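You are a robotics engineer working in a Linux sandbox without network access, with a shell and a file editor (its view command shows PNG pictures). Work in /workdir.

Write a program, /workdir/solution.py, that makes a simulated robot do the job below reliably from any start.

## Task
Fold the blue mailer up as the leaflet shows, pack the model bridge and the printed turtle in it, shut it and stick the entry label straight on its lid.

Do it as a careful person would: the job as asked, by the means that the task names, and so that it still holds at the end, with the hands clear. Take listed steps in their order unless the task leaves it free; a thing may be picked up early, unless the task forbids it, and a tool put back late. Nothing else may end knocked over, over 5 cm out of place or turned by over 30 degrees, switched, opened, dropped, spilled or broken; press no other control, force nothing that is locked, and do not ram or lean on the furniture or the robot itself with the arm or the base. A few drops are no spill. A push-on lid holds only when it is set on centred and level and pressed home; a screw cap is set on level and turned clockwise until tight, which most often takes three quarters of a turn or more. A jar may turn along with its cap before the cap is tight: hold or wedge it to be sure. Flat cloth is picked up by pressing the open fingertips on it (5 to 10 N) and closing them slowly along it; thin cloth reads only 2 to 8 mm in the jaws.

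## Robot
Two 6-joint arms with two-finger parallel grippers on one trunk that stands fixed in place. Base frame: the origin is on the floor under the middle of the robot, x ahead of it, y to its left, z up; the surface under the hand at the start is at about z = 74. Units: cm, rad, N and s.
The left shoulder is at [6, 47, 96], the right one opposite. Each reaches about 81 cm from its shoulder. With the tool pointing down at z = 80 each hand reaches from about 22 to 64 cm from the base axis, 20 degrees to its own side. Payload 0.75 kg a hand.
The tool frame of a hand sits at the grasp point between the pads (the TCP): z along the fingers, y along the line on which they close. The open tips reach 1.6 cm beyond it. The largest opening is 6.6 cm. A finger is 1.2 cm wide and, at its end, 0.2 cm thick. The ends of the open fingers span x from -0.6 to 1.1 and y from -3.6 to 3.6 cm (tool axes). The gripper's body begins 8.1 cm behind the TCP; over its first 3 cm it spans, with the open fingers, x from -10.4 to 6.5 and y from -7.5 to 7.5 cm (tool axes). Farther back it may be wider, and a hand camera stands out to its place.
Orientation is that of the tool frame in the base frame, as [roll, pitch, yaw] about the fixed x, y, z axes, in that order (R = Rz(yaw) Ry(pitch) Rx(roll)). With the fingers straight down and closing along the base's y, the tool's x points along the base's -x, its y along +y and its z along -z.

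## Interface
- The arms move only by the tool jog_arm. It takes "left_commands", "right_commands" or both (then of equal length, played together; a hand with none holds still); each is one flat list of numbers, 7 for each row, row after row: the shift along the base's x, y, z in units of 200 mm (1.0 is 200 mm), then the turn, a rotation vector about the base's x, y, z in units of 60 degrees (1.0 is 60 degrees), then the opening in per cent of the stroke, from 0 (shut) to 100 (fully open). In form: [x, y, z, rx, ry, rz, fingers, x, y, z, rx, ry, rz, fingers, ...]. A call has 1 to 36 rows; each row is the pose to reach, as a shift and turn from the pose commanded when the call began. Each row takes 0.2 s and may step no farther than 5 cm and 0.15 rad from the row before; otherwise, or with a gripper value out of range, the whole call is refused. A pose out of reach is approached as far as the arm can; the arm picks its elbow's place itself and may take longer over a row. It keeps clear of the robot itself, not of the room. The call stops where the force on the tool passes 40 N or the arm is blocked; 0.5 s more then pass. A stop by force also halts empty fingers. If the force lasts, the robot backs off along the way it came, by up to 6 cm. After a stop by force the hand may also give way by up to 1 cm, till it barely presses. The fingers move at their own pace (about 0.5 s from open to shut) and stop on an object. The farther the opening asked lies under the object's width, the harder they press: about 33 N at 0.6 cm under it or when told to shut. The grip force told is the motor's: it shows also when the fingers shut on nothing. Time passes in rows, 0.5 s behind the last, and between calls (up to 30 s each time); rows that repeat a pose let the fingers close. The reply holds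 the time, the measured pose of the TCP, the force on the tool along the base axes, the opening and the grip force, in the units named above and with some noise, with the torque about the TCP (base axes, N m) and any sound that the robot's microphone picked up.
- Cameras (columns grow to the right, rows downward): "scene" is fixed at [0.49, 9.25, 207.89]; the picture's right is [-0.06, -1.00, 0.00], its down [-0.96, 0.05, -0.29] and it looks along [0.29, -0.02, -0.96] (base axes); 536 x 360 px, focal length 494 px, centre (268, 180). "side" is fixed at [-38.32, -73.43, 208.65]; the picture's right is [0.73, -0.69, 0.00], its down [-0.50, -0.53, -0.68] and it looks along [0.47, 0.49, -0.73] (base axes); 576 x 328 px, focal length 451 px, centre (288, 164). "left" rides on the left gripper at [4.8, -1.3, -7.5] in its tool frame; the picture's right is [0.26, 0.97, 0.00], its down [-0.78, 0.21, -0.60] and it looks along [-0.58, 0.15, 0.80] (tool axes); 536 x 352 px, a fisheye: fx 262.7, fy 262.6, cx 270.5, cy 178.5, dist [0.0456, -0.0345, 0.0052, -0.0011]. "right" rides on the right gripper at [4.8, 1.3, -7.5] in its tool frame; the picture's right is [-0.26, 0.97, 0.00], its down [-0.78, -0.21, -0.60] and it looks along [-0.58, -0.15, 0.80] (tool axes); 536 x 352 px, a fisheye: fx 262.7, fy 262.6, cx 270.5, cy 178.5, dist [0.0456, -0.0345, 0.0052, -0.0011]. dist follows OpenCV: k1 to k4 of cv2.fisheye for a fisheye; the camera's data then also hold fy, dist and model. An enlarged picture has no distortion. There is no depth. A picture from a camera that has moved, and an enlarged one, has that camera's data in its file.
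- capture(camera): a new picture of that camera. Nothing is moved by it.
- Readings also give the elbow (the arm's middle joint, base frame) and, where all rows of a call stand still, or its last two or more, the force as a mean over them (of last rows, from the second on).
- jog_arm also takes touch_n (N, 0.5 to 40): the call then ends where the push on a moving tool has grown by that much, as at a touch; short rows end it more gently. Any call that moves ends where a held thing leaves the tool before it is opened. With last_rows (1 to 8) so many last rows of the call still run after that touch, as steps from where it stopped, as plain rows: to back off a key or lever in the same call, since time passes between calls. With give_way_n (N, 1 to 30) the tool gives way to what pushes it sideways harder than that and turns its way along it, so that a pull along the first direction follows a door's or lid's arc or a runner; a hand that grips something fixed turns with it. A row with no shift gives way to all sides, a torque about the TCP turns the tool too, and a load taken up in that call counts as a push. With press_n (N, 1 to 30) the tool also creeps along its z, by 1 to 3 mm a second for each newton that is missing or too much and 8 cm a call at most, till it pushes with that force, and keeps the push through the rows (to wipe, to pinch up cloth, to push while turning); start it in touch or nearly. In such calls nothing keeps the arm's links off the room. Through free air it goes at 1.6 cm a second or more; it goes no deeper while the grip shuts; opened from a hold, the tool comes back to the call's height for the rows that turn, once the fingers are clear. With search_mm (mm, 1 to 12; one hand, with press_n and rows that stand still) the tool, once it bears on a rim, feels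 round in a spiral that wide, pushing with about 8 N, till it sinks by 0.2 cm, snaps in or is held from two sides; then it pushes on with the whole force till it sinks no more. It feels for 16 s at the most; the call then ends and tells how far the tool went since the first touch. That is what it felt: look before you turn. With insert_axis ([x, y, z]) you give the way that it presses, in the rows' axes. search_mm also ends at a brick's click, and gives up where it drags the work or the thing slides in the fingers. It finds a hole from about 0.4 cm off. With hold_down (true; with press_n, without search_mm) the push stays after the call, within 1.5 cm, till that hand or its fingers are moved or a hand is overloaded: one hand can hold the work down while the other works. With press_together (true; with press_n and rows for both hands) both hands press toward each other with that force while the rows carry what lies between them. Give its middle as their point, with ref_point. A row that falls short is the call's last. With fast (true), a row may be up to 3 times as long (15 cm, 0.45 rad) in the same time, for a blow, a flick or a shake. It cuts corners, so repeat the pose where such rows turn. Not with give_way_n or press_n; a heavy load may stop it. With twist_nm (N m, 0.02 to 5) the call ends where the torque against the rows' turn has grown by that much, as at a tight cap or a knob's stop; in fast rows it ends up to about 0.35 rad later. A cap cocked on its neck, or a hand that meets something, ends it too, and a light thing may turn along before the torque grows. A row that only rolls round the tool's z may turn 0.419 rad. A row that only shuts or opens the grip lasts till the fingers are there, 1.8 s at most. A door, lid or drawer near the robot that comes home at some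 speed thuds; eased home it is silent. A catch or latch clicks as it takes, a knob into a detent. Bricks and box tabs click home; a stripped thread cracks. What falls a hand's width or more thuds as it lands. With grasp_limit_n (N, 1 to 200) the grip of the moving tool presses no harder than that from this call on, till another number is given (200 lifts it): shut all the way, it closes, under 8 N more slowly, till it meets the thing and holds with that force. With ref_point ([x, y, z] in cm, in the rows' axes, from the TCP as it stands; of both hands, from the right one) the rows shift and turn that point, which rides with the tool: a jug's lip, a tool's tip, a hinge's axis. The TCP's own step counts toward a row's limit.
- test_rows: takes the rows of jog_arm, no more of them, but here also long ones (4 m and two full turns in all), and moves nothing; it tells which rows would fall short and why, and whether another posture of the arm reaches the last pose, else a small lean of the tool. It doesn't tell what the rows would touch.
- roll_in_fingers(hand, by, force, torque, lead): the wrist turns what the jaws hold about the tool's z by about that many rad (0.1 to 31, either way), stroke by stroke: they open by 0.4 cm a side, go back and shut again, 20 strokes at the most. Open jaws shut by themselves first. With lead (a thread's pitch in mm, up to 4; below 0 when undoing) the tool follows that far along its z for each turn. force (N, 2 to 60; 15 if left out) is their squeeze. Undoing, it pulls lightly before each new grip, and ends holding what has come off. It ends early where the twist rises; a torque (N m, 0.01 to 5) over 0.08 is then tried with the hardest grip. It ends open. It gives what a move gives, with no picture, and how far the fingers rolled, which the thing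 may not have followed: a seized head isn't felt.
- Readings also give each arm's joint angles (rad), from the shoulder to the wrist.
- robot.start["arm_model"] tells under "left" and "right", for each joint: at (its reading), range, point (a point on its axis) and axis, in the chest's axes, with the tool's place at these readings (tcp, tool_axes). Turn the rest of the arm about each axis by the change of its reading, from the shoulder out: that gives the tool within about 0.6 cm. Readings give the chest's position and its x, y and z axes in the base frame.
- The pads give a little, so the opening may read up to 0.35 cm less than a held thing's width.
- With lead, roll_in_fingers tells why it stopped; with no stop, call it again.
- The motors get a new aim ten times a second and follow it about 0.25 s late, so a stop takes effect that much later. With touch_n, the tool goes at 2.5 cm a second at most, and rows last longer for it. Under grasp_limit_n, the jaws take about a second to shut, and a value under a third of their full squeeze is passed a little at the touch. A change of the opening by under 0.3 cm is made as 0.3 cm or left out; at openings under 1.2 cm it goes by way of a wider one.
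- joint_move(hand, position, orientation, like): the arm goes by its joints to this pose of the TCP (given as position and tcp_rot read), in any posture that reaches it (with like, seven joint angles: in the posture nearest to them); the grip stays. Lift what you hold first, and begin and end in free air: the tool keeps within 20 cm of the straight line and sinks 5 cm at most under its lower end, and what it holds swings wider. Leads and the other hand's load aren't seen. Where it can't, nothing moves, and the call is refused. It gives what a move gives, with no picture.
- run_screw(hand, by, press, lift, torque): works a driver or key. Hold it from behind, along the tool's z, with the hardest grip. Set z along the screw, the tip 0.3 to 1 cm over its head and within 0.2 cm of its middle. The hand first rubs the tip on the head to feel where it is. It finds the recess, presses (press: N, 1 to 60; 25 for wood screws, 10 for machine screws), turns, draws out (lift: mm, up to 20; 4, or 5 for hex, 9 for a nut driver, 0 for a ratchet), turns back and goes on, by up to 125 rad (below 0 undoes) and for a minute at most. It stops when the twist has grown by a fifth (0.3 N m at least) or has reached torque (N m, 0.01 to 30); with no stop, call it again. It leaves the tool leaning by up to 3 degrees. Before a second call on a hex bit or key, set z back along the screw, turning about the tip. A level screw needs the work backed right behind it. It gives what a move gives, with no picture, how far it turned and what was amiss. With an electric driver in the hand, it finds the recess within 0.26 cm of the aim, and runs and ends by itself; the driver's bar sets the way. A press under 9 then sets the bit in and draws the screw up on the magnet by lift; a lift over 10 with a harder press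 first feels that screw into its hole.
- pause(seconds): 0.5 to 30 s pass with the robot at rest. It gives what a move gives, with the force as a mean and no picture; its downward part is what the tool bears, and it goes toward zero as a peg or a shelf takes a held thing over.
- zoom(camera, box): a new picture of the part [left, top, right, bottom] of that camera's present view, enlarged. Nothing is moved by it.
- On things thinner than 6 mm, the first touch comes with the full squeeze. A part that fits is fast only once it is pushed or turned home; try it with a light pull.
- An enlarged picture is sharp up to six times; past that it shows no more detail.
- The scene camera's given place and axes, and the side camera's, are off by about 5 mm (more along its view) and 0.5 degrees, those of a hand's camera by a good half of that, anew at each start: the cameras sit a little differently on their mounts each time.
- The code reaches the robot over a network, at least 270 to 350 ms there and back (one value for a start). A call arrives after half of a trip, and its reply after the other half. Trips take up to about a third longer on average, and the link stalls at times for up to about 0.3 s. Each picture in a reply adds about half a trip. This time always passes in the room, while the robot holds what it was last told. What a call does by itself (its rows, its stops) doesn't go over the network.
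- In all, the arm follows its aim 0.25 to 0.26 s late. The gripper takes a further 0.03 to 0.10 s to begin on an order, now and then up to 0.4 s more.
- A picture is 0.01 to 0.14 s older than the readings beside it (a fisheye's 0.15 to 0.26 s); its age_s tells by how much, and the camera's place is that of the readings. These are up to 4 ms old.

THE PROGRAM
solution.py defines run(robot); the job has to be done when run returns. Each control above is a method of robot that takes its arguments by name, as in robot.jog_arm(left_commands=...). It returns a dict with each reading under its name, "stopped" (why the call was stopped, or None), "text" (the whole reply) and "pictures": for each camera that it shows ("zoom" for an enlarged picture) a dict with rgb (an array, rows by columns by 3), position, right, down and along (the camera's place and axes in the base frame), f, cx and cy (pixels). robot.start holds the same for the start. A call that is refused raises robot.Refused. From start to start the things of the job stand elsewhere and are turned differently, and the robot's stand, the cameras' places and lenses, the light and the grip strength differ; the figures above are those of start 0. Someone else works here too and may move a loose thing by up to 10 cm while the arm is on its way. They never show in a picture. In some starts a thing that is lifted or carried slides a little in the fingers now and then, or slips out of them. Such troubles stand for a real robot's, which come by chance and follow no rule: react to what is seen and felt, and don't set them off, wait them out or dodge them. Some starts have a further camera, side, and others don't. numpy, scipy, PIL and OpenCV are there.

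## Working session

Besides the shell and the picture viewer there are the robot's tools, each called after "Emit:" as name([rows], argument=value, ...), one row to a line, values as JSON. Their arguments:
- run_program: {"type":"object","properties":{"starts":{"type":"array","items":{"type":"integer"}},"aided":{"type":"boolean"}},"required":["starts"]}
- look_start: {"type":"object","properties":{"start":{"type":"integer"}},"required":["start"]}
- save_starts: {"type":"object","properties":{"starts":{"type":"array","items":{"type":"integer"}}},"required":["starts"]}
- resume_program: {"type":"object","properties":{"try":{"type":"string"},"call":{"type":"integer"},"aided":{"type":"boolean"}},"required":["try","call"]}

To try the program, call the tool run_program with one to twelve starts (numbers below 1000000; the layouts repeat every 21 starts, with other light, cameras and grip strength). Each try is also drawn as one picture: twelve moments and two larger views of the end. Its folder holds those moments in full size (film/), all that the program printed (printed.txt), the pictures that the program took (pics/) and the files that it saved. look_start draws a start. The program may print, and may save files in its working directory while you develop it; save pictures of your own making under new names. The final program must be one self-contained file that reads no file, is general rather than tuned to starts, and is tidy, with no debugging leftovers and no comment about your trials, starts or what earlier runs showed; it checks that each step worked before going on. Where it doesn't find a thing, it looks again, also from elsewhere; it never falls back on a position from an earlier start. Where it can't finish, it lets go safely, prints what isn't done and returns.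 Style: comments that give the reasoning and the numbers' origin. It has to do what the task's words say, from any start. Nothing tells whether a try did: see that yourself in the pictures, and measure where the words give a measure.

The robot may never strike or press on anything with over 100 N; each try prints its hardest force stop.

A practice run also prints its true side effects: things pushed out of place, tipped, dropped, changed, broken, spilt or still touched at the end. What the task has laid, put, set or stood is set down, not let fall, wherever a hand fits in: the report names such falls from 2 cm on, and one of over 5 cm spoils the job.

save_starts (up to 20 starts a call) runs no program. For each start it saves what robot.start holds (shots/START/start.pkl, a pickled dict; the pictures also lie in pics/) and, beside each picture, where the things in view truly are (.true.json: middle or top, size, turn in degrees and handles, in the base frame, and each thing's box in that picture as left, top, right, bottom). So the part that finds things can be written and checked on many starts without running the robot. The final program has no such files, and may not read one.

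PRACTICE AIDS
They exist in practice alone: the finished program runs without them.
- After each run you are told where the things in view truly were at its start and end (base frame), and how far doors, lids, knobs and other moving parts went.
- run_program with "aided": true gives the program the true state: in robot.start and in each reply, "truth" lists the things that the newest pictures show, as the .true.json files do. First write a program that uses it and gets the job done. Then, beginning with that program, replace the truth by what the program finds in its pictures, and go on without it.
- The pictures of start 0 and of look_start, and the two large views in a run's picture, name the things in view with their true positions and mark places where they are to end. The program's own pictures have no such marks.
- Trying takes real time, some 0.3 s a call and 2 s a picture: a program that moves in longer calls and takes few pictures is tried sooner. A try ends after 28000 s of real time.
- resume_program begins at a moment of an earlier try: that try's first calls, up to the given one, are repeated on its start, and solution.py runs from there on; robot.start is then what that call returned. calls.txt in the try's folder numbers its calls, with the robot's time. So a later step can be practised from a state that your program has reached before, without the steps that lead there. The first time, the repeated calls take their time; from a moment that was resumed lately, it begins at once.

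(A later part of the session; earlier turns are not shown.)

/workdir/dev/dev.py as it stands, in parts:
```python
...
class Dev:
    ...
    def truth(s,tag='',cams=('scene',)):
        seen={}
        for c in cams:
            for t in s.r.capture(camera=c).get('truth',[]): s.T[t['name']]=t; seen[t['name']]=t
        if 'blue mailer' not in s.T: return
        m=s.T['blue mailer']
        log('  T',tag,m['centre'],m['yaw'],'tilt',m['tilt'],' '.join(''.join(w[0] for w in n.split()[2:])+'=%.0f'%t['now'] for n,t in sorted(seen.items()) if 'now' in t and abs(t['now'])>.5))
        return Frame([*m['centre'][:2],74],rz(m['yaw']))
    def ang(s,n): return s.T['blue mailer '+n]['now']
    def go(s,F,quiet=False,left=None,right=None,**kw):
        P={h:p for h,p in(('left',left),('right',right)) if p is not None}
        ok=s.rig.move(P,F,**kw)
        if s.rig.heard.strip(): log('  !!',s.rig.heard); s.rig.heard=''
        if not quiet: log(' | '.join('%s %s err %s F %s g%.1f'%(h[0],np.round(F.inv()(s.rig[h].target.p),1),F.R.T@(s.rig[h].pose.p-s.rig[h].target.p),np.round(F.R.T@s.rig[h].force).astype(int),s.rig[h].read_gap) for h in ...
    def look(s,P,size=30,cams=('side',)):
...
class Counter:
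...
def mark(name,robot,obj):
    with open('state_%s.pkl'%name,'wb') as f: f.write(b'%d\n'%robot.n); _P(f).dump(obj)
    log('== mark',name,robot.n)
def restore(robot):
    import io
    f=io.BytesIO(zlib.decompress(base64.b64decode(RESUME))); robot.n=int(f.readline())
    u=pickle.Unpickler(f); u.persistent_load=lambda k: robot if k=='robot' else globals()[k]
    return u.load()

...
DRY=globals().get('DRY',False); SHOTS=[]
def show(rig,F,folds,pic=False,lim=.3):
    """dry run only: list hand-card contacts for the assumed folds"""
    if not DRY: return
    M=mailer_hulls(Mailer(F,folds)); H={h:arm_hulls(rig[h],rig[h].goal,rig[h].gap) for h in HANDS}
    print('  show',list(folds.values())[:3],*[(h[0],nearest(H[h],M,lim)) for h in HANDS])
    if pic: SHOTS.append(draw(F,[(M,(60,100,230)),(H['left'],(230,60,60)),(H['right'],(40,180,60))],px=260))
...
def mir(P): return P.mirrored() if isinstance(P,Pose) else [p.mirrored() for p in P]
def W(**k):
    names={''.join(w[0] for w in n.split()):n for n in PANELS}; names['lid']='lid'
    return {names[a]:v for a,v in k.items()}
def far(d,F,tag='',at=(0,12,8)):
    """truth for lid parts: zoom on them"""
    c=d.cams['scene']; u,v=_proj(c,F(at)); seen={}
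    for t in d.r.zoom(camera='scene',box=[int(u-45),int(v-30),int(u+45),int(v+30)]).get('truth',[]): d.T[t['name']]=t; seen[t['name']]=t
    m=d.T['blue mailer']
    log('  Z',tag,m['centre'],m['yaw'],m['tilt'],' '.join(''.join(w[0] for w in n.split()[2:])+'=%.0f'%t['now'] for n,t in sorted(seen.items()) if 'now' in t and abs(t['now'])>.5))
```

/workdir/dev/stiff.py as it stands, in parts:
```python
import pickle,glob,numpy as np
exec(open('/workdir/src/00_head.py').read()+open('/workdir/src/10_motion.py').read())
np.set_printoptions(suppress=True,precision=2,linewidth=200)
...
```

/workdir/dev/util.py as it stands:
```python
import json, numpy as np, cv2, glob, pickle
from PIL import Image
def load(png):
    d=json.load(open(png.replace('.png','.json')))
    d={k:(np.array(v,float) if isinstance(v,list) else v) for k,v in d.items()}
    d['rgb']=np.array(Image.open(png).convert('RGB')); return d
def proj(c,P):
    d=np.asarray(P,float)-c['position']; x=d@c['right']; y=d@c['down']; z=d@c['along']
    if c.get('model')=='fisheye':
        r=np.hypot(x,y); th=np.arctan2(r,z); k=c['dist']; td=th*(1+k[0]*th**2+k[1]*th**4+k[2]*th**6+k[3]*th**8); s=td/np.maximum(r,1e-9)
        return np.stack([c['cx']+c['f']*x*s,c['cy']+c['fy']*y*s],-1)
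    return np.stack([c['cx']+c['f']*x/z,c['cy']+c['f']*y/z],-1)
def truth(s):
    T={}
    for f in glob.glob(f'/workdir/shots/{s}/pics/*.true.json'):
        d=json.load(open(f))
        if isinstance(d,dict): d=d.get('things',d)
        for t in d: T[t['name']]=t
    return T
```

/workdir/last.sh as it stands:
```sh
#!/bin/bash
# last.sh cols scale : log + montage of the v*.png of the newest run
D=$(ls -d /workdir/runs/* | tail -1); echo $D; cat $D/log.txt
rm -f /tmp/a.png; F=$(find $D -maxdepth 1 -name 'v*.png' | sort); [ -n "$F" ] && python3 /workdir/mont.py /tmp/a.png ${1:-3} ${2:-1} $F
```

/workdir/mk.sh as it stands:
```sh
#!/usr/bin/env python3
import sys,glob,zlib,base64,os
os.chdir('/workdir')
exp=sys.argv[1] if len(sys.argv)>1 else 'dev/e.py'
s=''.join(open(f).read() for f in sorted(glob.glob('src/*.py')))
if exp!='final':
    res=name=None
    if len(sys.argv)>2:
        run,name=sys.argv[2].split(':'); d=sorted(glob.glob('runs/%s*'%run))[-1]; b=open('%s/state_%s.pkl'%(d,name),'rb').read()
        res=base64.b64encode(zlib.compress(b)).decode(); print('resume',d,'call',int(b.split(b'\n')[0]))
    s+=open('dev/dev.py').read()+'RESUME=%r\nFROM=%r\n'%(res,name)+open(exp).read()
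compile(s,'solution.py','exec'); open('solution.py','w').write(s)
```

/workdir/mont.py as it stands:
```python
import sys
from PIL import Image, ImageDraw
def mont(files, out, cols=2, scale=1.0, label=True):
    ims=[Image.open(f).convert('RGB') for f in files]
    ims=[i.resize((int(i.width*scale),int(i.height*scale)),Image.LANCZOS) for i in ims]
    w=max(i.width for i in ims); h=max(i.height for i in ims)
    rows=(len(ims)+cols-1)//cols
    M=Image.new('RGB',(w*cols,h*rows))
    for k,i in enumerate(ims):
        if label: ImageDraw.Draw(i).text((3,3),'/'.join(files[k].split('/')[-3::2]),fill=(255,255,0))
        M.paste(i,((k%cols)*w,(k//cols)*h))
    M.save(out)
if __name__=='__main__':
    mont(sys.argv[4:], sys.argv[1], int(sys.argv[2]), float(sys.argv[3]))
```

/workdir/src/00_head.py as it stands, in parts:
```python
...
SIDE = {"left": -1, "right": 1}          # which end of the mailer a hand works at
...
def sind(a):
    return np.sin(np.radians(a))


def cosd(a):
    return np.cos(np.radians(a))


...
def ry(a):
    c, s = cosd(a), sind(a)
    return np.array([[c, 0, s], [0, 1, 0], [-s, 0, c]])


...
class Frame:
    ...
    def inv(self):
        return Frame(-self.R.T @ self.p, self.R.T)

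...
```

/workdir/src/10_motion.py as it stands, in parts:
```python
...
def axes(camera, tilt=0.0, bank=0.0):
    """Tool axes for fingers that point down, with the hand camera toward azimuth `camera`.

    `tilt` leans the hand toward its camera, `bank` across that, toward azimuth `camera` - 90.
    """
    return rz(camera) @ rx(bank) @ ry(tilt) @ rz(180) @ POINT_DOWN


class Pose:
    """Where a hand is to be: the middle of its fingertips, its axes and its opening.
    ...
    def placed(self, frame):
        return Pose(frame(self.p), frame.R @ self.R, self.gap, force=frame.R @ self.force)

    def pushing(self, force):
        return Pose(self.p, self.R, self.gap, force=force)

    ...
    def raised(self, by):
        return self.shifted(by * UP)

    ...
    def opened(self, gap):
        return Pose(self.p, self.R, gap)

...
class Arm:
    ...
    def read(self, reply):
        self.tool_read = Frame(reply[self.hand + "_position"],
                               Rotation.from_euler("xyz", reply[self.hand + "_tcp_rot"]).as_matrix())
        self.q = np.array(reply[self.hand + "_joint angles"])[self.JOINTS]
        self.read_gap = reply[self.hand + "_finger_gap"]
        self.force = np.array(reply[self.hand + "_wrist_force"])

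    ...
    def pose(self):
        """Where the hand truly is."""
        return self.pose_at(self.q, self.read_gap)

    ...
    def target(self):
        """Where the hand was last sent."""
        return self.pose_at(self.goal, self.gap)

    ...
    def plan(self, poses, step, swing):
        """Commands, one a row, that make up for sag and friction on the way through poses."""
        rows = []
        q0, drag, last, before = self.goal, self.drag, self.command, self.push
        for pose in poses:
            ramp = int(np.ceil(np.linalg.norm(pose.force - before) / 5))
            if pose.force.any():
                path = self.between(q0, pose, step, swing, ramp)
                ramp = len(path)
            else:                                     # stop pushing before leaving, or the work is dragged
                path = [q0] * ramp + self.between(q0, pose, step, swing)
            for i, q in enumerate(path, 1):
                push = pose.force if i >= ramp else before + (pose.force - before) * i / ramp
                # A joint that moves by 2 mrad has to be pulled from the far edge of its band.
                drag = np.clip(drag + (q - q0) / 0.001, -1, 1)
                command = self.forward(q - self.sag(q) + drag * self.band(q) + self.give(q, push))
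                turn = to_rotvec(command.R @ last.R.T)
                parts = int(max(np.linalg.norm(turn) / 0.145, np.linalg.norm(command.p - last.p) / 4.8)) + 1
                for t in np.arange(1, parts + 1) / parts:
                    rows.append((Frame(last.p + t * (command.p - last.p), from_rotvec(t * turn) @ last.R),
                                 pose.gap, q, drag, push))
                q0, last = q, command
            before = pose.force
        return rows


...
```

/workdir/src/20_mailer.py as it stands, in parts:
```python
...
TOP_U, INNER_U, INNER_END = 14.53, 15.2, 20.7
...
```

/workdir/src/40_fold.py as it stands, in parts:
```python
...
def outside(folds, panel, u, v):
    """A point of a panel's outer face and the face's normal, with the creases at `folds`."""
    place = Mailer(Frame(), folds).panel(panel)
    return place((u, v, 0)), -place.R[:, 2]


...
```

```bash
cd /workdir && cat > dev/e.py <<'E'
def run(robot):
    robot=Counter(robot); rig=restore(robot); d=Dev(rig); F=d.truth()
    at=lambda h: rig[h].target.placed(F.inv())
    S=W(fw=81,bw=72,lid=-40,rbe=87,rfe=92,lbe=-18,lfe=-19)
    tr=lambda t='': far(d,F,t,at=(11,0,3))
    Hd=Pose((4.5,0,.6),axes(0,35),2)
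    R=axes(-90,5,-9); arc=lambda a,r=6.17: Pose((TOP_U+r*cosd(a),-2.2,.1+r*sind(a)),R,3.5,U)
    d.go(F,left=[at('left').raised(2),mir(Hd.raised(2))],right=[arc(0,7).raised(9),arc(0,7).raised(1.5)],swing=True,step=2,free=True,rest=1); d.truth('holder up')
    d.go(F,left=mir([Hd,Hd.pushing((0,0,-25))]))
    d.go(F,left=mir(Hd.pushing((-8,0,-25))),right=[arc(0,7),arc(0).pushing((-2,0,-3)),arc(0).pushing((-10,0,-4))],step=.4)
    for a in (20,40,60):
        d.go(F,left=mir(Hd.pushing((-8+a/15,0,-25))),right=[arc(x).pushing(ry(-x)@(-np.interp(x,[20,60],[10,4]),0,min(.25*x,3))) for x in range(a-15,a+1,5)],step=.7); tr()
    d.go(F,left=mir(Hd.pushing((0,0,-25))),right=[arc(45),arc(25),arc(20,8.5)],quiet=True); tr('released')
    if not DRY and d.ang('right wall top')<8: return
    mark('side',robot,rig)
    def rise(a,c,f=3,u=19.4):
        P,n=outside(W(row=a,rwt=c*.65,riw=c*.35),'right inner wall',u,0); return Pose(P,axes(-90,5,-np.interp(a+c,[60,130],[30,15])),3.5,U,-f*n)
    d.go(F,right=[rise(0,4,0,22.5),rise(0,8,0,19.6),rise(0,30)],step=.8); tr()
    for a in (30,60,90):
        d.go(F,right=[rise(x,35) for x in range(a-20,a+1,10)]); tr(); show(rig,F,{**S,**W(row=a,rwt=23,riw=12)})
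    d.go(F,right=[rise(x,30,0) for x in (75,60,45,35)]+[rise(35,30,0).raised(5)],quiet=True); tr('released')
    mark('risen',robot,rig)
    def roll(p,f=5,a=90):
        P,n=outside(W(row=a,rwt=p/2,riw=p/2),'right inner wall',19.2,0)
        return Pose(P+n*np.interp(p+a,[90,180],[.6,0]),axes(-90,5,-np.interp(p+a,[90,150,230,265],[25,10,10,0])),max(0,np.interp(p,[90,150],[9.6,9.0])-P[0]) if p>45 else 0,-U,force=-f*n*[p<90,0,1])
    d.go(F,right=[roll(25,0,30).raised(5),roll(25,0,30)]+[roll(30,3,a) for a in (45,60,75,90)]); tr()
    for p in (60,90,120,150,180):
        d.go(F,right=[roll(p-15),roll(p)],step=.5); tr(); show(rig,F,{**S,**W(row=90,rwt=p/2,riw=p/2)},p in(120,180))
        if p in(90,180): d.look(F((8,0,2)),24,('right',))
    mark('rolled',robot,rig)
    d.go(F,right=roll(180).opened(0),rest=3,grasp_limit_n=25); tr('squeezed')
    d.go(F,right=roll(180).opened(4),rest=3); tr('open')
    d.go(F,right=roll(180).opened(4).raised(9)); tr('away'); d.truth(); d.look(F((8,0,2)),24,('right',))
    mark('wall',robot,rig)
E
./mk.sh dev/e.py 039:ears && python3 dev/dry.py 12 41.8 .4 -92
```

```text
resume runs/039_start12 call 123
  show [81, 72, -40] ('l', [(-0.0, 'fing+1', 'floor'), (-0.0, 'fing-1', 'floor')]) ('r', [(-0.0, 'fing-1', 'right inner wall')])
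  show [81, 72, -40] ('l', [(-0.0, 'fing+1', 'floor'), (-0.0, 'fing-1', 'floor')]) ('r', [(-0.0, 'fing-1', 'right inner wall')])
  show [81, 72, -40] ('l', [(-0.0, 'fing+1', 'floor'), (-0.0, 'fing-1', 'floor')]) ('r', [(-0.1, 'fing-1', 'right inner wall')])
  show [81, 72, -40] ('l', [(-0.0, 'fing+1', 'floor'), (-0.0, 'fing-1', 'floor')]) ('r', [(0.1, 'fing+1', 'right inner wall')])
  show [81, 72, -40] ('l', [(-0.0, 'fing+1', 'floor'), (-0.0, 'fing-1', 'floor')]) ('r', [(-0.1, 'fing+1', 'right inner wall')])
  show [81, 72, -40] ('l', [(-0.0, 'fing+1', 'floor'), (-0.0, 'fing-1', 'floor')]) ('r', [(-0.1, 'fing+1', 'right inner wall'), (0.2, 'fing-1', 'right outer wall')])
  show [81, 72, -40] ('l', [(-0.0, 'fing+1', 'floor'), (-0.0, 'fing-1', 'floor')]) ('r', [(-0.0, 'fing+1', 'right inner wall'), (-0.0, 'fing-1', 'right outer wall')])
  show [81, 72, -40] ('l', [(-0.0, 'fing+1', 'floor'), (-0.0, 'fing-1', 'floor')]) ('r', [(-0.0, 'fing+1', 'right inner wall'), (0.0, 'fing-1', 'right outer wall'), (0.1, 'fing+1', 'right wall top'), (0.1, 'fing-1', 'right back ear'), (0.2, 'fing+1', 'right front ear'), (0.2, 'fing-1', 'right wall top')])
dry ok 53 s
```

Emit:
resume_program(try="039_start12", call=123, aided=true)

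```text
start 12: the program ran to its end; ended at 254 s after 15 calls; force stops 0; side effects: cp box is still touched; picture: runs/040_start12/film.png
truly, at the start (base frame, cm): blue mailer middle [38.9, 7.0, 74.1], turned -106.0 degrees; model bridge middle [53.2, 34.7, 74.9], turned 105.0 degrees; blue mailer inside top [39.3, 6.9, 74.3], turned -106.0 degrees; printed turtle middle [43.7, 44.1, 74.8], turned 39.0 degrees; entry label middle [61.0, -20.6, 81.5], turned -99.0 degrees; blue mailer left inner wall middle [43.9, 24.3, 74.1], turned to -0.0 degrees (shut 90.0, open 0.0); blue mailer left wall top middle [43.1, 21.3, 74.1], turned to -0.0 degrees (shut 90.0, open 0.0); blue mailer left front ear middle [34.8, 19.1, 74.1], turned to -0.0 degrees (shut 90.0, open 0.0); blue mailer right front ear middle [28.9, -1.0, 74.1], turned to -0.0 degrees (shut 90.0, open 0.0); blue mailer left outer wall middle [42.2, 18.2, 74.1], turned to -0.0 degrees (shut 90.0, open 0.0); blue mailer right outer wall middle [35.6, -4.2, 74.1], turned to -0.0 degrees (shut 90.0, open 0.0); blue mailer right wall top middle [34.7, -7.3, 74.1], turned to -0.0 degrees (shut 90.0, open 0.0); blue mailer right inner wall middle [33.9, -10.3, 74.1], turned to -0.0 degrees (shut 90.0, open 0.0); blue mailer front wall middle [31.7, 9.1, 74.1], turned to 0.0 degrees (shut 90.0, open 0.0); blue mailer right back ear middle [43.0, -5.1, 74.1], turned to 0.0 degrees (shut 90.0, open 0.0); blue mailer left back ear middle [48.9, 15.0, 74.1], turned to 0.0 degrees (shut 90.0, open 0.0)
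truly, at the end (base frame, cm): blue mailer middle [41.9, 0.3, 74.1], turned -92.0 degrees; model bridge middle [53.2, 34.7, 74.9], turned 105.0 degrees; blue mailer inside top [42.3, 0.3, 74.3], turned -92.0 degrees; printed turtle middle [43.7, 44.1, 74.8], turned 39.0 degrees; entry label middle [61.0, -20.6, 81.5], turned -99.0 degrees; blue mailer right inner wall middle [41.3, -17.6, 74.2], turned to -0.5 degrees (shut 90.0, open 0.0); blue mailer left outer wall middle [42.2, 12.0, 74.2], turned to 0.0 degrees (shut 90.0, open 0.0); blue mailer front wall middle [36.8, 0.5, 76.9], turned to 80.5 degrees (shut 90.0, open 0.0); blue mailer left front ear middle [36.5, 10.9, 76.7], turned to -18.8 degrees (shut 90.0, open 0.0); blue mailer back wall middle [47.6, 0.2, 76.8], turned to 68.5 degrees (shut 90.0, open 0.0); blue mailer right wall top middle [41.4, -14.5, 74.2], turned to -0.6 degrees (shut 90.0, open 0.0); blue mailer left back ear middle [48.4, 10.6, 76.4], turned to -17.6 degrees (shut 90.0, open 0.0); blue mailer left wall top middle [42.3, 15.2, 74.2], turned to -0.0 degrees (shut 90.0, open 0.0); blue mailer right outer wall middle [41.5, -11.3, 74.2], turned to 0.9 degrees (shut 90.0, open 0.0); blue mailer right front ear middle [38.5, -8.0, 77.1], turned to 92.2 degrees (shut 90.0, open 0.0); blue mailer left inner wall middle [42.4, 18.3, 74.2], turned to 0.0 degrees (shut 90.0, open 0.0)
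truly, parts that move: blue mailer left inner wall turns from 90 (shut) to 0 (open) degrees: -0 at the start, -0 to -0 on the way, 0 at the end; blue mailer left wall top turns from 90 (shut) to 0 (open) degrees: -0 at the start, -0 to -0 on the way, -0 at the end; blue mailer left front ear turns from 90 (shut) to 0 (open) degrees: -0 at the start, -29.1 to 0.8 on the way, -18.8 at the end; blue mailer right front ear turns from 90 (shut) to 0 (open) degrees: -0 at the start, -29.1 to 170.3 on the way, 92.2 at the end; blue mailer left outer wall turns from 90 (shut) to 0 (open) degrees: -0 at the start, -0 to -0 on the way, 0 at the end; blue mailer right outer wall turns from 90 (shut) to 0 (open) degrees: -0 at the start, -0 to 0.9 on the way, 0.9 at the end; blue mailer right wall top turns from 90 (shut) to 0 (open) degrees: -0 at the start, -0.6 to 11.8 on the way, -0.6 at the end; blue mailer right inner wall turns from 90 (shut) to 0 (open) degrees: -0 at the start, -0.5 to 12.2 on the way, -0.5 at the end
```

```bash
cd /workdir && ./last.sh 3 1
```

```text
/workdir/runs/040_start12
  T  [41.8, 0.4, 74.1] -92.0 tilt 0 bw=68 fw=81 lbe=-18 lfe=-19 rbe=87 rfe=92 rlw=9
l [-4.5  0.   2.6] err [ 0.03 -0.12 -0.13] F [-4 -7  1] g2.0 | r [19.8 -2.2  1.9] err [-0.01  0.02 -0.02] F [0 2 2] g3.5
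  T holder up [41.8, 0.4, 74.1] -92.0 tilt 0 bw=68 fw=80 lbe=-18 lfe=-19 llw=-1 rfe=92
l [-4.5  0.   0.6] err [ 0.11 -0.14  0.2 ] F [-3 -4 25] g2.0
l [-4.5  0.   0.6] err [ 0.11 -0.19  0.15] F [-14  -8  28] g2.0 | r [19.  -2.2  0.4] err [ 0.   -0.09 -0.01] F [10 -1  1] g3.6
l [-4.5  0.   0.6] err [ 0.07 -0.1   0.17] F [-9 -2 28] g2.0 | r [18.6 -2.2  2.5] err [-0.11 -0.02  0.3 ] F [ 8  0 -2] g3.6
  Z  [41.9, 0.4, 74.1] -92.0 0 bw=68 fw=80 lbe=-18 lfe=-19 rbe=87 rfe=92 riw=12 rwt=12
l [-4.5  0.   0.6] err [ 0.14 -0.19  0.17] F [-10  -6  27] g2.0 | r [17.5 -2.2  4.3] err [-1.02 -0.76  0.17] F [-1  0 -5] g3.5
  Z  [41.9, 0.4, 74.1] -92.0 0 bw=68 fw=80 lbe=-18 lfe=-19 rbe=87 rfe=92 row=1 rwt=-1
l [-4.5  0.   0.6] err [ 0.14 -0.19  0.17] F [-9 -8 26] g2.0 | r [15.9 -2.2  5.7] err [-0.6  -0.6  -0.02] F [ 4 -4  1] g3.5
  Z  [41.9, 0.4, 74.1] -92.0 0 bw=68 fw=80 lbe=-18 lfe=-19 rbe=87 rfe=92 row=1 rwt=-1
  Z released [41.9, 0.3, 74.1] -92.0 0 bw=68 fw=80 lbe=-18 lfe=-19 rfe=92 row=1 rwt=-1
```

```bash
cd /workdir && python3 - <<'E'
s=open('dev/e.py').read()
a=s.index("    for a in (20,40,60):"); b=s.index("    def rise")
s=s[:a]+'''    for a in (20,40,60):
        d.go(F,left=mir(Hd.pushing((-10,0,-25))),right=[arc(x).pushing(ry(-x)@(-np.interp(x,[0,15,45,60],[10,18,18,12]),0,min(.2*x,3.5))) for x in range(a-15,a+1,5)],step=.7); tr()
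    if not DRY and d.ang('right wall top')<15: return
    mark('side',robot,rig)
'''+s[b:]
s=s.replace("rwt=c*.65,riw=c*.35","rwt=c*.5,riw=c*.5")
s=s.replace("d.go(F,right=[rise(0,4,0,22.5),rise(0,8,0,19.6),rise(0,30)],step=.8); tr()","d.go(F,left=mir(Hd.pushing((-3,0,-25))),right=[rise(0,70,4)],step=.4); tr()")
s=s.replace("rise(x,35) for","rise(x,np.interp(x,[0,30],[70,50])) for").replace("rise(x,30,0)","rise(x,40,0)").replace("rise(35,30,0)","rise(35,40,0)")
open('dev/e.py','w').write(s)
E
./mk.sh dev/e.py 039:ears && python3 dev/dry.py 12 41.8 .4 -92 | tail -1
```

```text
resume runs/039_start12 call 123
dry ok 49 s
```

Emit:
resume_program(try="039_start12", call=123, aided=true)

```text
start 12: the program ran to its end; ended at 251 s after 13 calls; force stops 0; side effects: cp box is still touched; picture: runs/041_start12/film.png
truly, at the start (base frame, cm): blue mailer middle [38.9, 7.0, 74.1], turned -106.0 degrees; model bridge middle [53.2, 34.7, 74.9], turned 105.0 degrees; blue mailer inside top [39.3, 6.9, 74.3], turned -106.0 degrees; printed turtle middle [43.7, 44.1, 74.8], turned 39.0 degrees; entry label middle [61.0, -20.6, 81.5], turned -99.0 degrees; blue mailer left inner wall middle [43.9, 24.3, 74.1], turned to -0.0 degrees (shut 90.0, open 0.0); blue mailer left wall top middle [43.1, 21.3, 74.1], turned to -0.0 degrees (shut 90.0, open 0.0); blue mailer left front ear middle [34.8, 19.1, 74.1], turned to -0.0 degrees (shut 90.0, open 0.0); blue mailer right front ear middle [28.9, -1.0, 74.1], turned to -0.0 degrees (shut 90.0, open 0.0); blue mailer left outer wall middle [42.2, 18.2, 74.1], turned to -0.0 degrees (shut 90.0, open 0.0); blue mailer right outer wall middle [35.6, -4.2, 74.1], turned to -0.0 degrees (shut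 90.0, open 0.0); blue mailer right wall top middle [34.7, -7.3, 74.1], turned to -0.0 degrees (shut 90.0, open 0.0); blue mailer right inner wall middle [33.9, -10.3, 74.1], turned to -0.0 degrees (shut 90.0, open 0.0); blue mailer front wall middle [31.7, 9.1, 74.1], turned to 0.0 degrees (shut 90.0, open 0.0); blue mailer right back ear middle [43.0, -5.1, 74.1], turned to 0.0 degrees (shut 90.0, open 0.0); blue mailer left back ear middle [48.9, 15.0, 74.1], turned to 0.0 degrees (shut 90.0, open 0.0)
truly, at the end (base frame, cm): blue mailer middle [41.8, 0.3, 74.1], turned -92.0 degrees; model bridge middle [53.2, 34.7, 74.9], turned 105.0 degrees; blue mailer inside top [42.2, 0.3, 74.3], turned -92.0 degrees; printed turtle middle [43.7, 44.1, 74.8], turned 39.0 degrees; entry label middle [61.0, -20.6, 81.5], turned -99.0 degrees; blue mailer left outer wall middle [42.2, 12.0, 74.2], turned to 0.0 degrees (shut 90.0, open 0.0); blue mailer front wall middle [36.7, 0.5, 76.9], turned to 80.5 degrees (shut 90.0, open 0.0); blue mailer right front ear middle [38.4, -8.0, 77.1], turned to 92.2 degrees (shut 90.0, open 0.0); blue mailer right inner wall middle [41.2, -17.4, 75.3], turned to 24.2 degrees (shut 90.0, open 0.0); blue mailer left front ear middle [36.5, 10.9, 76.7], turned to -18.8 degrees (shut 90.0, open 0.0); blue mailer back wall middle [47.5, 0.1, 76.8], turned to 68.5 degrees (shut 90.0, open 0.0); blue mailer right wall top middle [41.3, -14.6, 74.2], turned to -0.2 degrees (shut 90.0, open 0.0); blue mailer left back ear middle [48.4, 10.5, 76.4], turned to -17.6 degrees (shut 90.0, open 0.0); blue mailer right outer wall middle [41.4, -11.4, 74.2], turned to 0.0 degrees (shut 90.0, open 0.0); blue mailer left wall top middle [42.4, 15.2,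 74.2], turned to -0.0 degrees (shut 90.0, open 0.0); blue mailer right back ear middle [45.3, -8.4, 77.4], turned to 86.8 degrees (shut 90.0, open 0.0)
truly, parts that move: blue mailer left inner wall turns from 90 (shut) to 0 (open) degrees: -0 at the start, -0 to -0 on the way, -0 at the end; blue mailer left wall top turns from 90 (shut) to 0 (open) degrees: -0 at the start, -0 to -0 on the way, -0 at the end; blue mailer left front ear turns from 90 (shut) to 0 (open) degrees: -0 at the start, -18.8 to -0 on the way, -18.8 at the end; blue mailer right front ear turns from 90 (shut) to 0 (open) degrees: -0 at the start, -0 to 92.2 on the way, 92.2 at the end; blue mailer left outer wall turns from 90 (shut) to 0 (open) degrees: -0 at the start, -0 to -0 on the way, 0 at the end; blue mailer right outer wall turns from 90 (shut) to 0 (open) degrees: -0 at the start, -0 to -0 on the way, 0 at the end; blue mailer right wall top turns from 90 (shut) to 0 (open) degrees: -0 at the start, -0.2 to 11.5 on the way, -0.2 at the end; blue mailer right inner wall turns from 90 (shut) to 0 (open) degrees: -0 at the start, -0 to 45.9 on the way, 24.2 at the end
```

```bash
cd /workdir && ./last.sh 3 1
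```

```text
/workdir/runs/041_start12
  T  [41.8, 0.4, 74.1] -92.0 tilt 0 bw=68 fw=81 lbe=-18 lfe=-19 rbe=87 rfe=92 rlw=9
l [-4.5  0.   2.6] err [ 0.03 -0.12 -0.13] F [-5 -7  2] g2.0 | r [19.8 -2.2  1.9] err [-0.01  0.02 -0.02] F [-1  1  2] g3.5
  T holder up [41.8, 0.4, 74.1] -92.0 tilt 0 bw=68 fw=80 lbe=-18 lfe=-19 llw=-1 rfe=92
l [-4.5  0.   0.6] err [ 0.11 -0.14  0.2 ] F [-4 -3 25] g2.0
l [-4.5  0.   0.6] err [ 0.11 -0.19  0.15] F [-15  -7  28] g2.0 | r [19.  -2.2  0.4] err [ 0.   -0.09 -0.01] F [ 9 -1  2] g3.6
l [-4.5  0.   0.6] err [ 0.12 -0.19  0.16] F [-11  -1  26] g2.0 | r [18.6 -2.2  2.5] err [-0.26 -0.08  0.4 ] F [15  1 -1] g3.8
  Z  [41.9, 0.4, 74.1] -92.0 0 bw=68 fw=80 lbe=-18 lfe=-19 rbe=87 rfe=92 riw=14 rwt=12
l [-4.5  0.   0.6] err [ 0.12 -0.14  0.16] F [-10  -1  26] g2.0 | r [17.5 -2.2  4.3] err [-0.77 -0.1   0.64] F [8 3 3] g3.6
  Z  [41.9, 0.4, 74.1] -92.0 0 bw=68 fw=80 lbe=-18 lfe=-19 rbe=87 rfe=92 riw=46 rwt=9
l [-4.5  0.   0.6] err [ 0.14 -0.12  0.17] F [-11  -1  26] g2.0 | r [15.9 -2.2  5.7] err [-1.3  -1.58 -0.21] F [ 6 -4  1] g3.5
  Z  [41.8, 0.3, 74.1] -92.0 0 bw=68 fw=80 lbe=-18 lfe=-19 rbe=87 rfe=92 riw=24
```

```bash
cd /workdir && python3 - <<'E'
s=open('dev/e.py').read()
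s=s.replace("for a in (20,40,60):\n        d.go(F,left=mir(Hd.pushing((-10","for a in (20,40):\n        d.go(F,left=mir(Hd.pushing((-10")
s=s.replace("    if not DRY and d.ang('right wall top')<15: return\n","    d.go(F,left=mir(Hd.pushing((0,0,-25))),right=[arc(32,6).pushing(ry(-32)@(-8,0,0)),arc(22,6.2),arc(20,8.5)],quiet=True); tr('released')\n    if not DRY and d.ang('right wall top')+d.ang('right inner wall')<12: return\n")
s=s.replace("d.go(F,left=mir(Hd.pushing((-3,0,-25))),right=[rise(0,70,4)],step=.4); tr()","d.go(F,right=[rise(0,4,0,22.5),rise(0,6,0,19.8),rise(0,30)],step=.8); tr()")
s=s.replace("rise(x,np.interp(x,[0,30],[70,50])) for","rise(x,38) for").replace("rise(x,40,0)","rise(x,30,0)").replace("rise(35,40,0)","rise(35,30,0)").replace("rwt=c*.5,riw=c*.5","rwt=c*.2,riw=c*.8")
open('dev/e.py','w').write(s)
E
./mk.sh dev/e.py 039:ears && python3 dev/dry.py 12 41.8 .4 -92 | tail -1
```

```text
resume runs/039_start12 call 123
dry ok 51 s
```

Emit:
resume_program(try="039_start12", call=123, aided=true)

```text
start 12: the program ran to its end; ended at 297 s after 45 calls; force stops 0; side effects: cp box is still touched; cp box right inner is still touched; picture: runs/042_start12/film.png
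truly, at the start (base frame, cm): blue mailer middle [38.9, 7.0, 74.1], turned -106.0 degrees; model bridge middle [53.2, 34.7, 74.9], turned 105.0 degrees; blue mailer inside top [39.3, 6.9, 74.3], turned -106.0 degrees; printed turtle middle [43.7, 44.1, 74.8], turned 39.0 degrees; entry label middle [61.0, -20.6, 81.5], turned -99.0 degrees; blue mailer left inner wall middle [43.9, 24.3, 74.1], turned to -0.0 degrees (shut 90.0, open 0.0); blue mailer left wall top middle [43.1, 21.3, 74.1], turned to -0.0 degrees (shut 90.0, open 0.0); blue mailer left front ear middle [34.8, 19.1, 74.1], turned to -0.0 degrees (shut 90.0, open 0.0); blue mailer right front ear middle [28.9, -1.0, 74.1], turned to -0.0 degrees (shut 90.0, open 0.0); blue mailer left outer wall middle [42.2, 18.2, 74.1], turned to -0.0 degrees (shut 90.0, open 0.0); blue mailer right outer wall middle [35.6, -4.2, 74.1], turned to -0.0 degrees (shut 90.0, open 0.0); blue mailer right wall top middle [34.7, -7.3, 74.1], turned to -0.0 degrees (shut 90.0, open 0.0); blue mailer right inner wall middle [33.9, -10.3, 74.1], turned to -0.0 degrees (shut 90.0, open 0.0); blue mailer front wall middle [31.7, 9.1, 74.1], turned to 0.0 degrees (shut 90.0, open 0.0); blue mailer right back ear middle [43.0, -5.1, 74.1], turned to 0.0 degrees (shut 90.0, open 0.0); blue mailer left back ear middle [48.9, 15.0, 74.1], turned to 0.0 degrees (shut 90.0, open 0.0)
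truly, at the end (base frame, cm): blue mailer middle [42.0, 0.4, 74.1], turned -92.0 degrees; model bridge middle [53.2, 34.7, 74.9], turned 105.0 degrees; blue mailer inside top [42.4, 0.4, 74.3], turned -92.0 degrees; printed turtle middle [43.7, 44.1, 74.8], turned 39.0 degrees; entry label middle [61.0, -20.6, 81.5], turned -99.0 degrees; blue mailer right inner wall middle [41.7, -9.7, 83.2], turned to 4.9 degrees (shut 90.0, open 0.0); blue mailer right wall top middle [41.7, -9.4, 80.1], turned to -1.4 degrees (shut 90.0, open 0.0); blue mailer left outer wall middle [42.3, 12.1, 74.2], turned to 0.1 degrees (shut 90.0, open 0.0); blue mailer front wall middle [36.3, 0.6, 76.8], turned to 69.6 degrees (shut 90.0, open 0.0); blue mailer back wall middle [47.7, 0.3, 76.8], turned to 67.4 degrees (shut 90.0, open 0.0); blue mailer left front ear middle [36.1, 11.0, 76.4], turned to -18.8 degrees (shut 90.0, open 0.0); blue mailer left back ear middle [48.5, 10.7, 76.4], turned to -16.5 degrees (shut 90.0, open 0.0); blue mailer right outer wall middle [41.7, -8.8, 77.0], turned to 80.7 degrees (shut 90.0, open 0.0); blue mailer right front ear middle [38.0, -7.9, 77.4], turned to 92.2 degrees (shut 90.0, open 0.0); blue mailer right back ear middle [45.6, -8.3, 77.4], turned to 86.8 degrees (shut 90.0, open 0.0); blue mailer left wall top middle [42.4, 15.3, 74.2], turned to -0.0 degrees (shut 90.0, open 0.0)
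truly, parts that move: blue mailer left inner wall turns from 90 (shut) to 0 (open) degrees: -0 at the start, -0 to -0 on the way, 0 at the end; blue mailer left wall top turns from 90 (shut) to 0 (open) degrees: -0 at the start, -0 to -0 on the way, -0 at the end; blue mailer left front ear turns from 90 (shut) to 0 (open) degrees: -0 at the start, -18.8 to -0 on the way, -18.8 at the end; blue mailer right front ear turns from 90 (shut) to 0 (open) degrees: -0 at the start, -0 to 146.3 on the way, 92.2 at the end; blue mailer left outer wall turns from 90 (shut) to 0 (open) degrees: -0 at the start, -0 to 0.1 on the way, 0.1 at the end; blue mailer right outer wall turns from 90 (shut) to 0 (open) degrees: -0 at the start, -0 to 102.6 on the way, 80.7 at the end; blue mailer right wall top turns from 90 (shut) to 0 (open) degrees: -0 at the start, -12.3 to 11.2 on the way, -1.4 at the end; blue mailer right inner wall turns from 90 (shut) to 0 (open) degrees: -0 at the start, -13.2 to 49.4 on the way, 4.9 at the end
```

```bash
cd /workdir && ./last.sh 3 1 | tail -n +10
```

```text
  Z  [41.9, 0.4, 74.1] -92.0 0 bw=68 fw=80 lbe=-18 lfe=-19 rbe=87 rfe=92 riw=49 rwt=7
  Z released [41.9, 0.4, 74.1] -92.0 0 bw=68 fw=80 lbe=-18 lfe=-19 rfe=92 riw=22 rwt=1
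== mark side 136
r [17.4 -0.   3.1] err [-0.11  0.12  0.26] F [ 0  0 -5] g3.5
  Z  [41.9, 0.4, 74.1] -92.0 0 bw=68 fw=80 lbe=-18 lfe=-19 rbe=87 rfe=92 riw=29 row=4 rwt=4
r [14.5  0.   8.1] err [-0.16 -0.24  0.13] F [ 0  1 -5] g3.5
  Z  [41.9, 0.4, 74.1] -92.0 0 bw=68 fw=80 lbe=-18 lfe=-19 rbe=87 rfe=92 riw=36 row=29 rwt=8
r [ 9.9  0.  10.5] err [-0.32 -0.34  0.16] F [ 5 -5  1] g3.5
  Z  [41.9, 0.4, 74.1] -92.0 0 bw=68 fw=80 lbe=-18 lfe=-19 rbe=87 rfe=92 riw=40 row=57 rwt=9
r [ 4.6  0.  10.4] err [-0.19 -0.34 -0.03] F [ 7 -6  1] g3.5
  Z  [41.9, 0.4, 74.1] -92.0 0 bw=68 fw=80 lbe=-18 lfe=-19 rbe=88 rfe=92 riw=40 row=87 rwt=9
  Z released [41.9, 0.4, 74.1] -92.0 0 bw=68 fw=80 lbe=-18 lfe=-19 llw=-1 l=-43 riw=23 rwt=1
== mark risen 146
r [ 7.1  0.  10.2] err [-0.23 -0.31  0.  ] F [ 6 -5  0] g0.0
  Z  [41.9, 0.4, 74.1] -92.0 0 bw=68 fw=80 lbe=-18 lfe=-19 rbe=89 rfe=92 riw=29 row=89 rwt=4
r [ 7.4 -0.   8.3] err [-0.13 -0.71 -0.55] F [ 3 -2  2] g4.6
  Z  [41.9, 0.4, 74.1] -92.0 0 bw=68 fw=80 lbe=-18 lfe=-19 rbe=87 rfe=92 riw=26 row=82 rwt=3
r [ 6.9 -0.   6. ] err [ 0.32 -0.35 -0.65] F [0 1 3] g5.3
  Z  [41.9, 0.3, 74.1] -92.0 0 bw=68 fw=80 lbe=-18 lfe=-19 rbe=87 rfe=92 riw=23 row=80
r [ 7.  -0.   3.9] err [ 0.46 -0.22 -0.62] F [1 0 3] g4.6
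  Z  [41.9, 0.3, 74.1] -92.0 0 bw=68 fw=80 lbe=-18 lfe=-19 rbe=87 rfe=92 riw=23 row=78
r [ 7.5 -0.   2.4] err [-0.33  0.06  0.95] F [10 -9 16] g3.0
  Z  [41.9, 0.4, 74.1] -92.0 0 bw=68 fw=80 lbe=-18 lfe=-19 rbe=100 rfe=117 riw=5 row=94 rwt=-12
r [ 8.5 -0.   1.8] err [-0.73  0.31  1.26] F [ 7 -6 12] g1.0
  Z  [42.0, 0.4, 74.1] -92.0 0 bw=68 fw=71 lbe=-17 lfe=-19 rbe=134 rfe=142 riw=-13 row=103 rwt=-8
== mark rolled 160
r [ 8.5 -0.   1.8] err [-0.28  0.33  1.33] F [ 9 -8 20] g0.3
  Z squeezed [42.0, 0.4, 74.1] -92.0 0 bw=68 fw=70 lbe=-17 lfe=-19 rbe=117 rfe=121 riw=-11 row=98 rwt=-5
r [ 8.5 -0.   1.8] err [-0.61  0.26  1.34] F [ 4 -4 13] g4.1
  Z open [42.0, 0.4, 74.1] -92.0 0 bw=67 fw=70 lbe=-17 lfe=-19 rbe=116 rfe=120 riw=-10 row=99 rwt=-5
r [ 8.5 -0.  10.8] err [-0.03 -0.12 -0.05] F [-1  2 -4] g4.1
  Z away [42.0, 0.4, 74.1] -92.0 0 bw=67 fw=70 lbe=-16 lfe=-19 rbe=87 rfe=92 riw=5 row=81 rwt=-1
  T  [42.0, 0.4, 74.1] -92.0 tilt 0 bw=67 fw=70 lbe=-16 lfe=-19 rbe=87 rfe=92 riw=5 row=81 rwt=-1
== mark wall 168
```

```bash
cd /workdir && cp dev/e.py dev/e_side.py
python3 - <<'E'
s=open('src/10_motion.py').read()
s=s.replace("q0, drag, last, before = self.goal, self.drag, self.command, self.push\n","q0, drag, last, before, gap = self.goal, self.drag, self.command, self.push, self.gap\n")
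s=s.replace("                                 pose.gap, q, drag, push))","                                 gap + (pose.gap - gap) * i / len(path), q, drag, push))")
s=s.replace("            before = pose.force\n","            before, gap = pose.force, pose.gap\n")
open('src/10_motion.py','w').write(s)
E
cat > dev/e.py <<'E'
def run(robot):
    robot=Counter(robot); rig=restore(robot); d=Dev(rig); F=d.truth()
    at=lambda h: rig[h].target.placed(F.inv())
    S=W(fw=81,bw=72,lid=-40,rbe=87,rfe=92,lbe=-18,lfe=-19)
    tr=lambda t='': far(d,F,t,at=(11,0,3))
    def roll(p,f=5,a=90):
        wt=np.interp(p,[30,110,180],[3,15,90])
        P,n=outside(W(row=a,rwt=wt,riw=p-wt),'right inner wall',18.8,0)
        return Pose(P+n*np.interp(p+a,[90,140],[.4,.1]),axes(-90,5,-np.interp(p+a,[90,150,230,265],[25,12,10,0])),max(0,np.interp(p,[30,60,90,150],[12,10.5,9.6,9.0])-P[0]) if a==90 else 5,-U,force=-f*n*[p<90,0,1])
    d.go(F,right=[at('right').raised(2),roll(25,0,30).raised(7),roll(25,0,30)]+[roll(30,3,a) for a in (45,60,75,90)]); tr()
    for p in (60,90,120,150,180):
        d.go(F,right=[roll(p-15),roll(p)],step=.4); tr(); show(rig,F,{**S,**W(row=90,rwt=p/2,riw=p/2)},p in(120,180))
        if p in(120,180): d.look(F((8,0,2)),24,('right',))
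    mark('rolled',robot,rig)
    d.go(F,right=roll(180).opened(0),rest=3,grasp_limit_n=25); tr('squeezed')
    d.go(F,right=roll(180).opened(4),rest=3); tr('open')
    d.go(F,right=roll(180).opened(4).raised(9)); tr('away'); d.truth(); d.look(F((8,0,2)),24,('right',))
    mark('wall',robot,rig)
E
./mk.sh dev/e.py 042:risen && python3 dev/dry.py 12 41.8 .4 -92 | tail -1
```

```text
resume runs/042_start12 call 146
dry ok 21 s
```

Emit:
resume_program(try="042_start12", call=146, aided=true)

```text
start 12: the program ran to its end; ended at 301 s after 25 calls; force stops 0; side effects: cp box is still touched; picture: runs/043_start12/film.png
truly, at the start (base frame, cm): blue mailer middle [38.9, 7.0, 74.1], turned -106.0 degrees; model bridge middle [53.2, 34.7, 74.9], turned 105.0 degrees; blue mailer inside top [39.3, 6.9, 74.3], turned -106.0 degrees; printed turtle middle [43.7, 44.1, 74.8], turned 39.0 degrees; entry label middle [61.0, -20.6, 81.5], turned -99.0 degrees; blue mailer left inner wall middle [43.9, 24.3, 74.1], turned to -0.0 degrees (shut 90.0, open 0.0); blue mailer left wall top middle [43.1, 21.3, 74.1], turned to -0.0 degrees (shut 90.0, open 0.0); blue mailer left front ear middle [34.8, 19.1, 74.1], turned to -0.0 degrees (shut 90.0, open 0.0); blue mailer right front ear middle [28.9, -1.0, 74.1], turned to -0.0 degrees (shut 90.0, open 0.0); blue mailer left outer wall middle [42.2, 18.2, 74.1], turned to -0.0 degrees (shut 90.0, open 0.0); blue mailer right outer wall middle [35.6, -4.2, 74.1], turned to -0.0 degrees (shut 90.0, open 0.0); blue mailer right wall top middle [34.7, -7.3, 74.1], turned to -0.0 degrees (shut 90.0, open 0.0); blue mailer right inner wall middle [33.9, -10.3, 74.1], turned to -0.0 degrees (shut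 90.0, open 0.0); blue mailer front wall middle [31.7, 9.1, 74.1], turned to 0.0 degrees (shut 90.0, open 0.0); blue mailer right back ear middle [43.0, -5.1, 74.1], turned to 0.0 degrees (shut 90.0, open 0.0); blue mailer left back ear middle [48.9, 15.0, 74.1], turned to 0.0 degrees (shut 90.0, open 0.0)
truly, at the end (base frame, cm): blue mailer middle [41.9, 0.4, 74.1], turned -92.0 degrees; model bridge middle [53.2, 34.7, 74.9], turned 105.0 degrees; blue mailer inside top [42.3, 0.3, 74.3], turned -92.0 degrees; printed turtle middle [43.7, 44.1, 74.8], turned 39.0 degrees; entry label middle [61.0, -20.6, 81.5], turned -99.0 degrees; blue mailer right inner wall middle [41.6, -9.6, 80.5], turned to 74.4 degrees (shut 90.0, open 0.0); blue mailer left outer wall middle [42.3, 12.1, 74.2], turned to 0.0 degrees (shut 90.0, open 0.0); blue mailer front wall middle [36.8, 0.5, 76.9], turned to 80.5 degrees (shut 90.0, open 0.0); blue mailer left front ear middle [36.5, 10.9, 76.7], turned to -18.8 degrees (shut 90.0, open 0.0); blue mailer back wall middle [47.6, 0.2, 76.8], turned to 68.6 degrees (shut 90.0, open 0.0); blue mailer left back ear middle [48.4, 10.6, 76.4], turned to -17.6 degrees (shut 90.0, open 0.0); blue mailer right wall top middle [41.6, -12.1, 79.0], turned to 28.5 degrees (shut 90.0, open 0.0); blue mailer left wall top middle [42.3, 15.2, 74.2], turned to -0.0 degrees (shut 90.0, open 0.0); blue mailer right front ear middle [38.6, -8.2, 77.1], turned to 86.0 degrees (shut 90.0, open 0.0); blue mailer right back ear middle [45.4, -8.3, 77.4], turned to 86.8 degrees (shut 90.0, open 0.0); blue mailer right outer wall middle [41.6, -10.2, 76.4], turned to 51.7 degrees (shut 90.0, open 0.0)
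truly, parts that move: blue mailer left inner wall turns from 90 (shut) to 0 (open) degrees: -0 at the start, -0 to -0 on the way, 0 at the end; blue mailer left wall top turns from 90 (shut) to 0 (open) degrees: -0 at the start, -0 to -0 on the way, -0 at the end; blue mailer left front ear turns from 90 (shut) to 0 (open) degrees: -0 at the start, -18.8 to -0 on the way, -18.8 at the end; blue mailer right front ear turns from 90 (shut) to 0 (open) degrees: -0 at the start, -0 to 92.5 on the way, 86 at the end; blue mailer left outer wall turns from 90 (shut) to 0 (open) degrees: -0 at the start, -0 to -0 on the way, 0 at the end; blue mailer right outer wall turns from 90 (shut) to 0 (open) degrees: -0 at the start, -0 to 90.8 on the way, 51.7 at the end; blue mailer right wall top turns from 90 (shut) to 0 (open) degrees: -0 at the start, -0 to 58.3 on the way, 28.5 at the end; blue mailer right inner wall turns from 90 (shut) to 0 (open) degrees: -0 at the start, -0 to 136.8 on the way, 74.4 at the end
```

```bash
cd /workdir && ./last.sh 3 1
```

```text
/workdir/runs/043_start12
  T  [41.9, 0.4, 74.1] -92.0 tilt 0 bw=68 fw=80 lbe=-18 lfe=-19 llw=-1 l=-43 riw=23 rwt=1
r [9.6 0.  9. ] err [-0.2  -0.14 -0.09] F [ 7 -5  2] g4.8
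  Z  [41.9, 0.4, 74.1] -92.0 0 bw=68 fw=80 lbe=-18 lfe=-19 rbe=89 rfe=92 riw=29 row=90 rwt=4
r [8.1 0.  8. ] err [-0.05 -0.28 -0.2 ] F [ 5 -4  3] g4.8
  Z  [41.9, 0.3, 74.1] -92.0 0 bw=68 fw=80 lbe=-18 lfe=-19 rbe=91 rfe=92 riw=49 row=91 rwt=12
r [7.3 0.  6.3] err [-0.02 -0.11 -0.18] F [ 3 -2  4] g4.5
  Z  [41.9, 0.3, 74.1] -92.0 0 bw=68 fw=80 lbe=-18 lfe=-19 rbe=91 rfe=92 riw=78 row=91 rwt=14
r [7.2 0.  4.5] err [ 0.07 -0.02 -0.28] F [ 4 -5  4] g3.9
  Z  [41.9, 0.3, 74.1] -92.0 0 bw=68 fw=80 lbe=-18 lfe=-19 rbe=90 rfe=92 riw=111 row=90 rwt=12
r [ 7.6 -0.   3. ] err [0.11 0.03 0.06] F [ 7 -6  4] g2.6
  Z  [41.9, 0.3, 74.1] -92.0 0 bw=68 fw=80 lbe=-18 lfe=-19 rbe=90 rfe=90 riw=137 row=90 rwt=10
r [8.4 0.  2.2] err [-0.2   0.08  0.55] F [ 8 -7  8] g1.4
  Z  [41.9, 0.3, 74.1] -92.0 0 bw=68 fw=81 lbe=-18 lfe=-19 rbe=90 rfe=90 riw=126 row=90 rwt=45
== mark rolled 163
r [ 8.4 -0.   2.2] err [0.09 0.17 0.29] F [ 4 -4  6] g0.8
  Z squeezed [41.9, 0.4, 74.1] -92.0 0 bw=69 fw=81 lbe=-18 lfe=-19 rbe=90 rfe=90 riw=121 row=90 rwt=58
r [ 8.4 -0.   2.2] err [-0.04  0.05  0.15] F [ 5 -4  2] g4.0
  Z open [41.9, 0.4, 74.1] -92.0 0 bw=69 fw=81 lbe=-18 lfe=-19 rbe=89 rfe=89 riw=113 row=89 rwt=43
r [ 8.4  0.  11.2] err [-0.04 -0.01  0.04] F [-1  1 -4] g4.0
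  Z away [41.9, 0.4, 74.1] -92.0 0 bw=69 fw=80 lbe=-18 lfe=-19 rbe=87 rfe=86 riw=74 row=52 rwt=28
  T  [41.9, 0.4, 74.1] -92.0 tilt 0 bw=69 fw=80 lbe=-18 lfe=-19 rbe=87 rfe=86 riw=74 row=52 rwt=28
== mark wall 171
```

View /tmp/a.png

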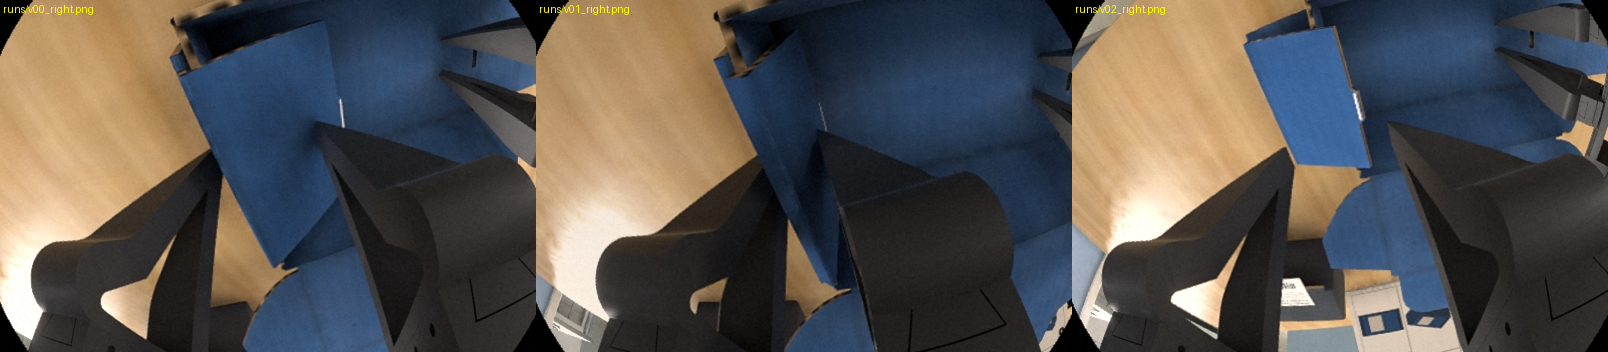

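```bash
cd /workdir && cp dev/e.py dev/e_roll.py
cat > dev/e.py <<'E'
def run(robot):
    robot=Counter(robot); rig=restore(robot); d=Dev(rig); F=d.truth()
    tr=lambda t='': far(d,F,t,at=(11,0,3))
    G=lambda z,b=0,gap=0: Pose((8.5,0,z),axes(-90,5,b),gap)
    d.go(F,right=[G(2.6,0,1.6),G(3.2,0,1.6)]); tr()
    d.go(F,right=G(3.2),rest=4,grasp_limit_n=18); tr('squeezed')
    for f in (12,24,34):
        d.go(F,right=G(3.).pushing((0,0,-f)),rest=1); tr(f)
    for b in (8,0,-8,0,10):
        d.go(F,right=G(2.8,b).pushing((0,0,-28)),rest=1); tr(b)
    d.look(F((8,0,2)),24,('right',))
    d.go(F,right=G(2.8,0,4),rest=3); tr('open')
    d.go(F,right=G(11,0,4)); tr('away'); d.truth(); d.look(F((8,0,2)),24,('right',))
    mark('wall',robot,rig)
E
./mk.sh dev/e.py 043:rolled && python3 dev/dry.py 12 41.8 .4 -92 | tail -3
```

```text
resume runs/043_start12 call 163
dry ok 19 s
```

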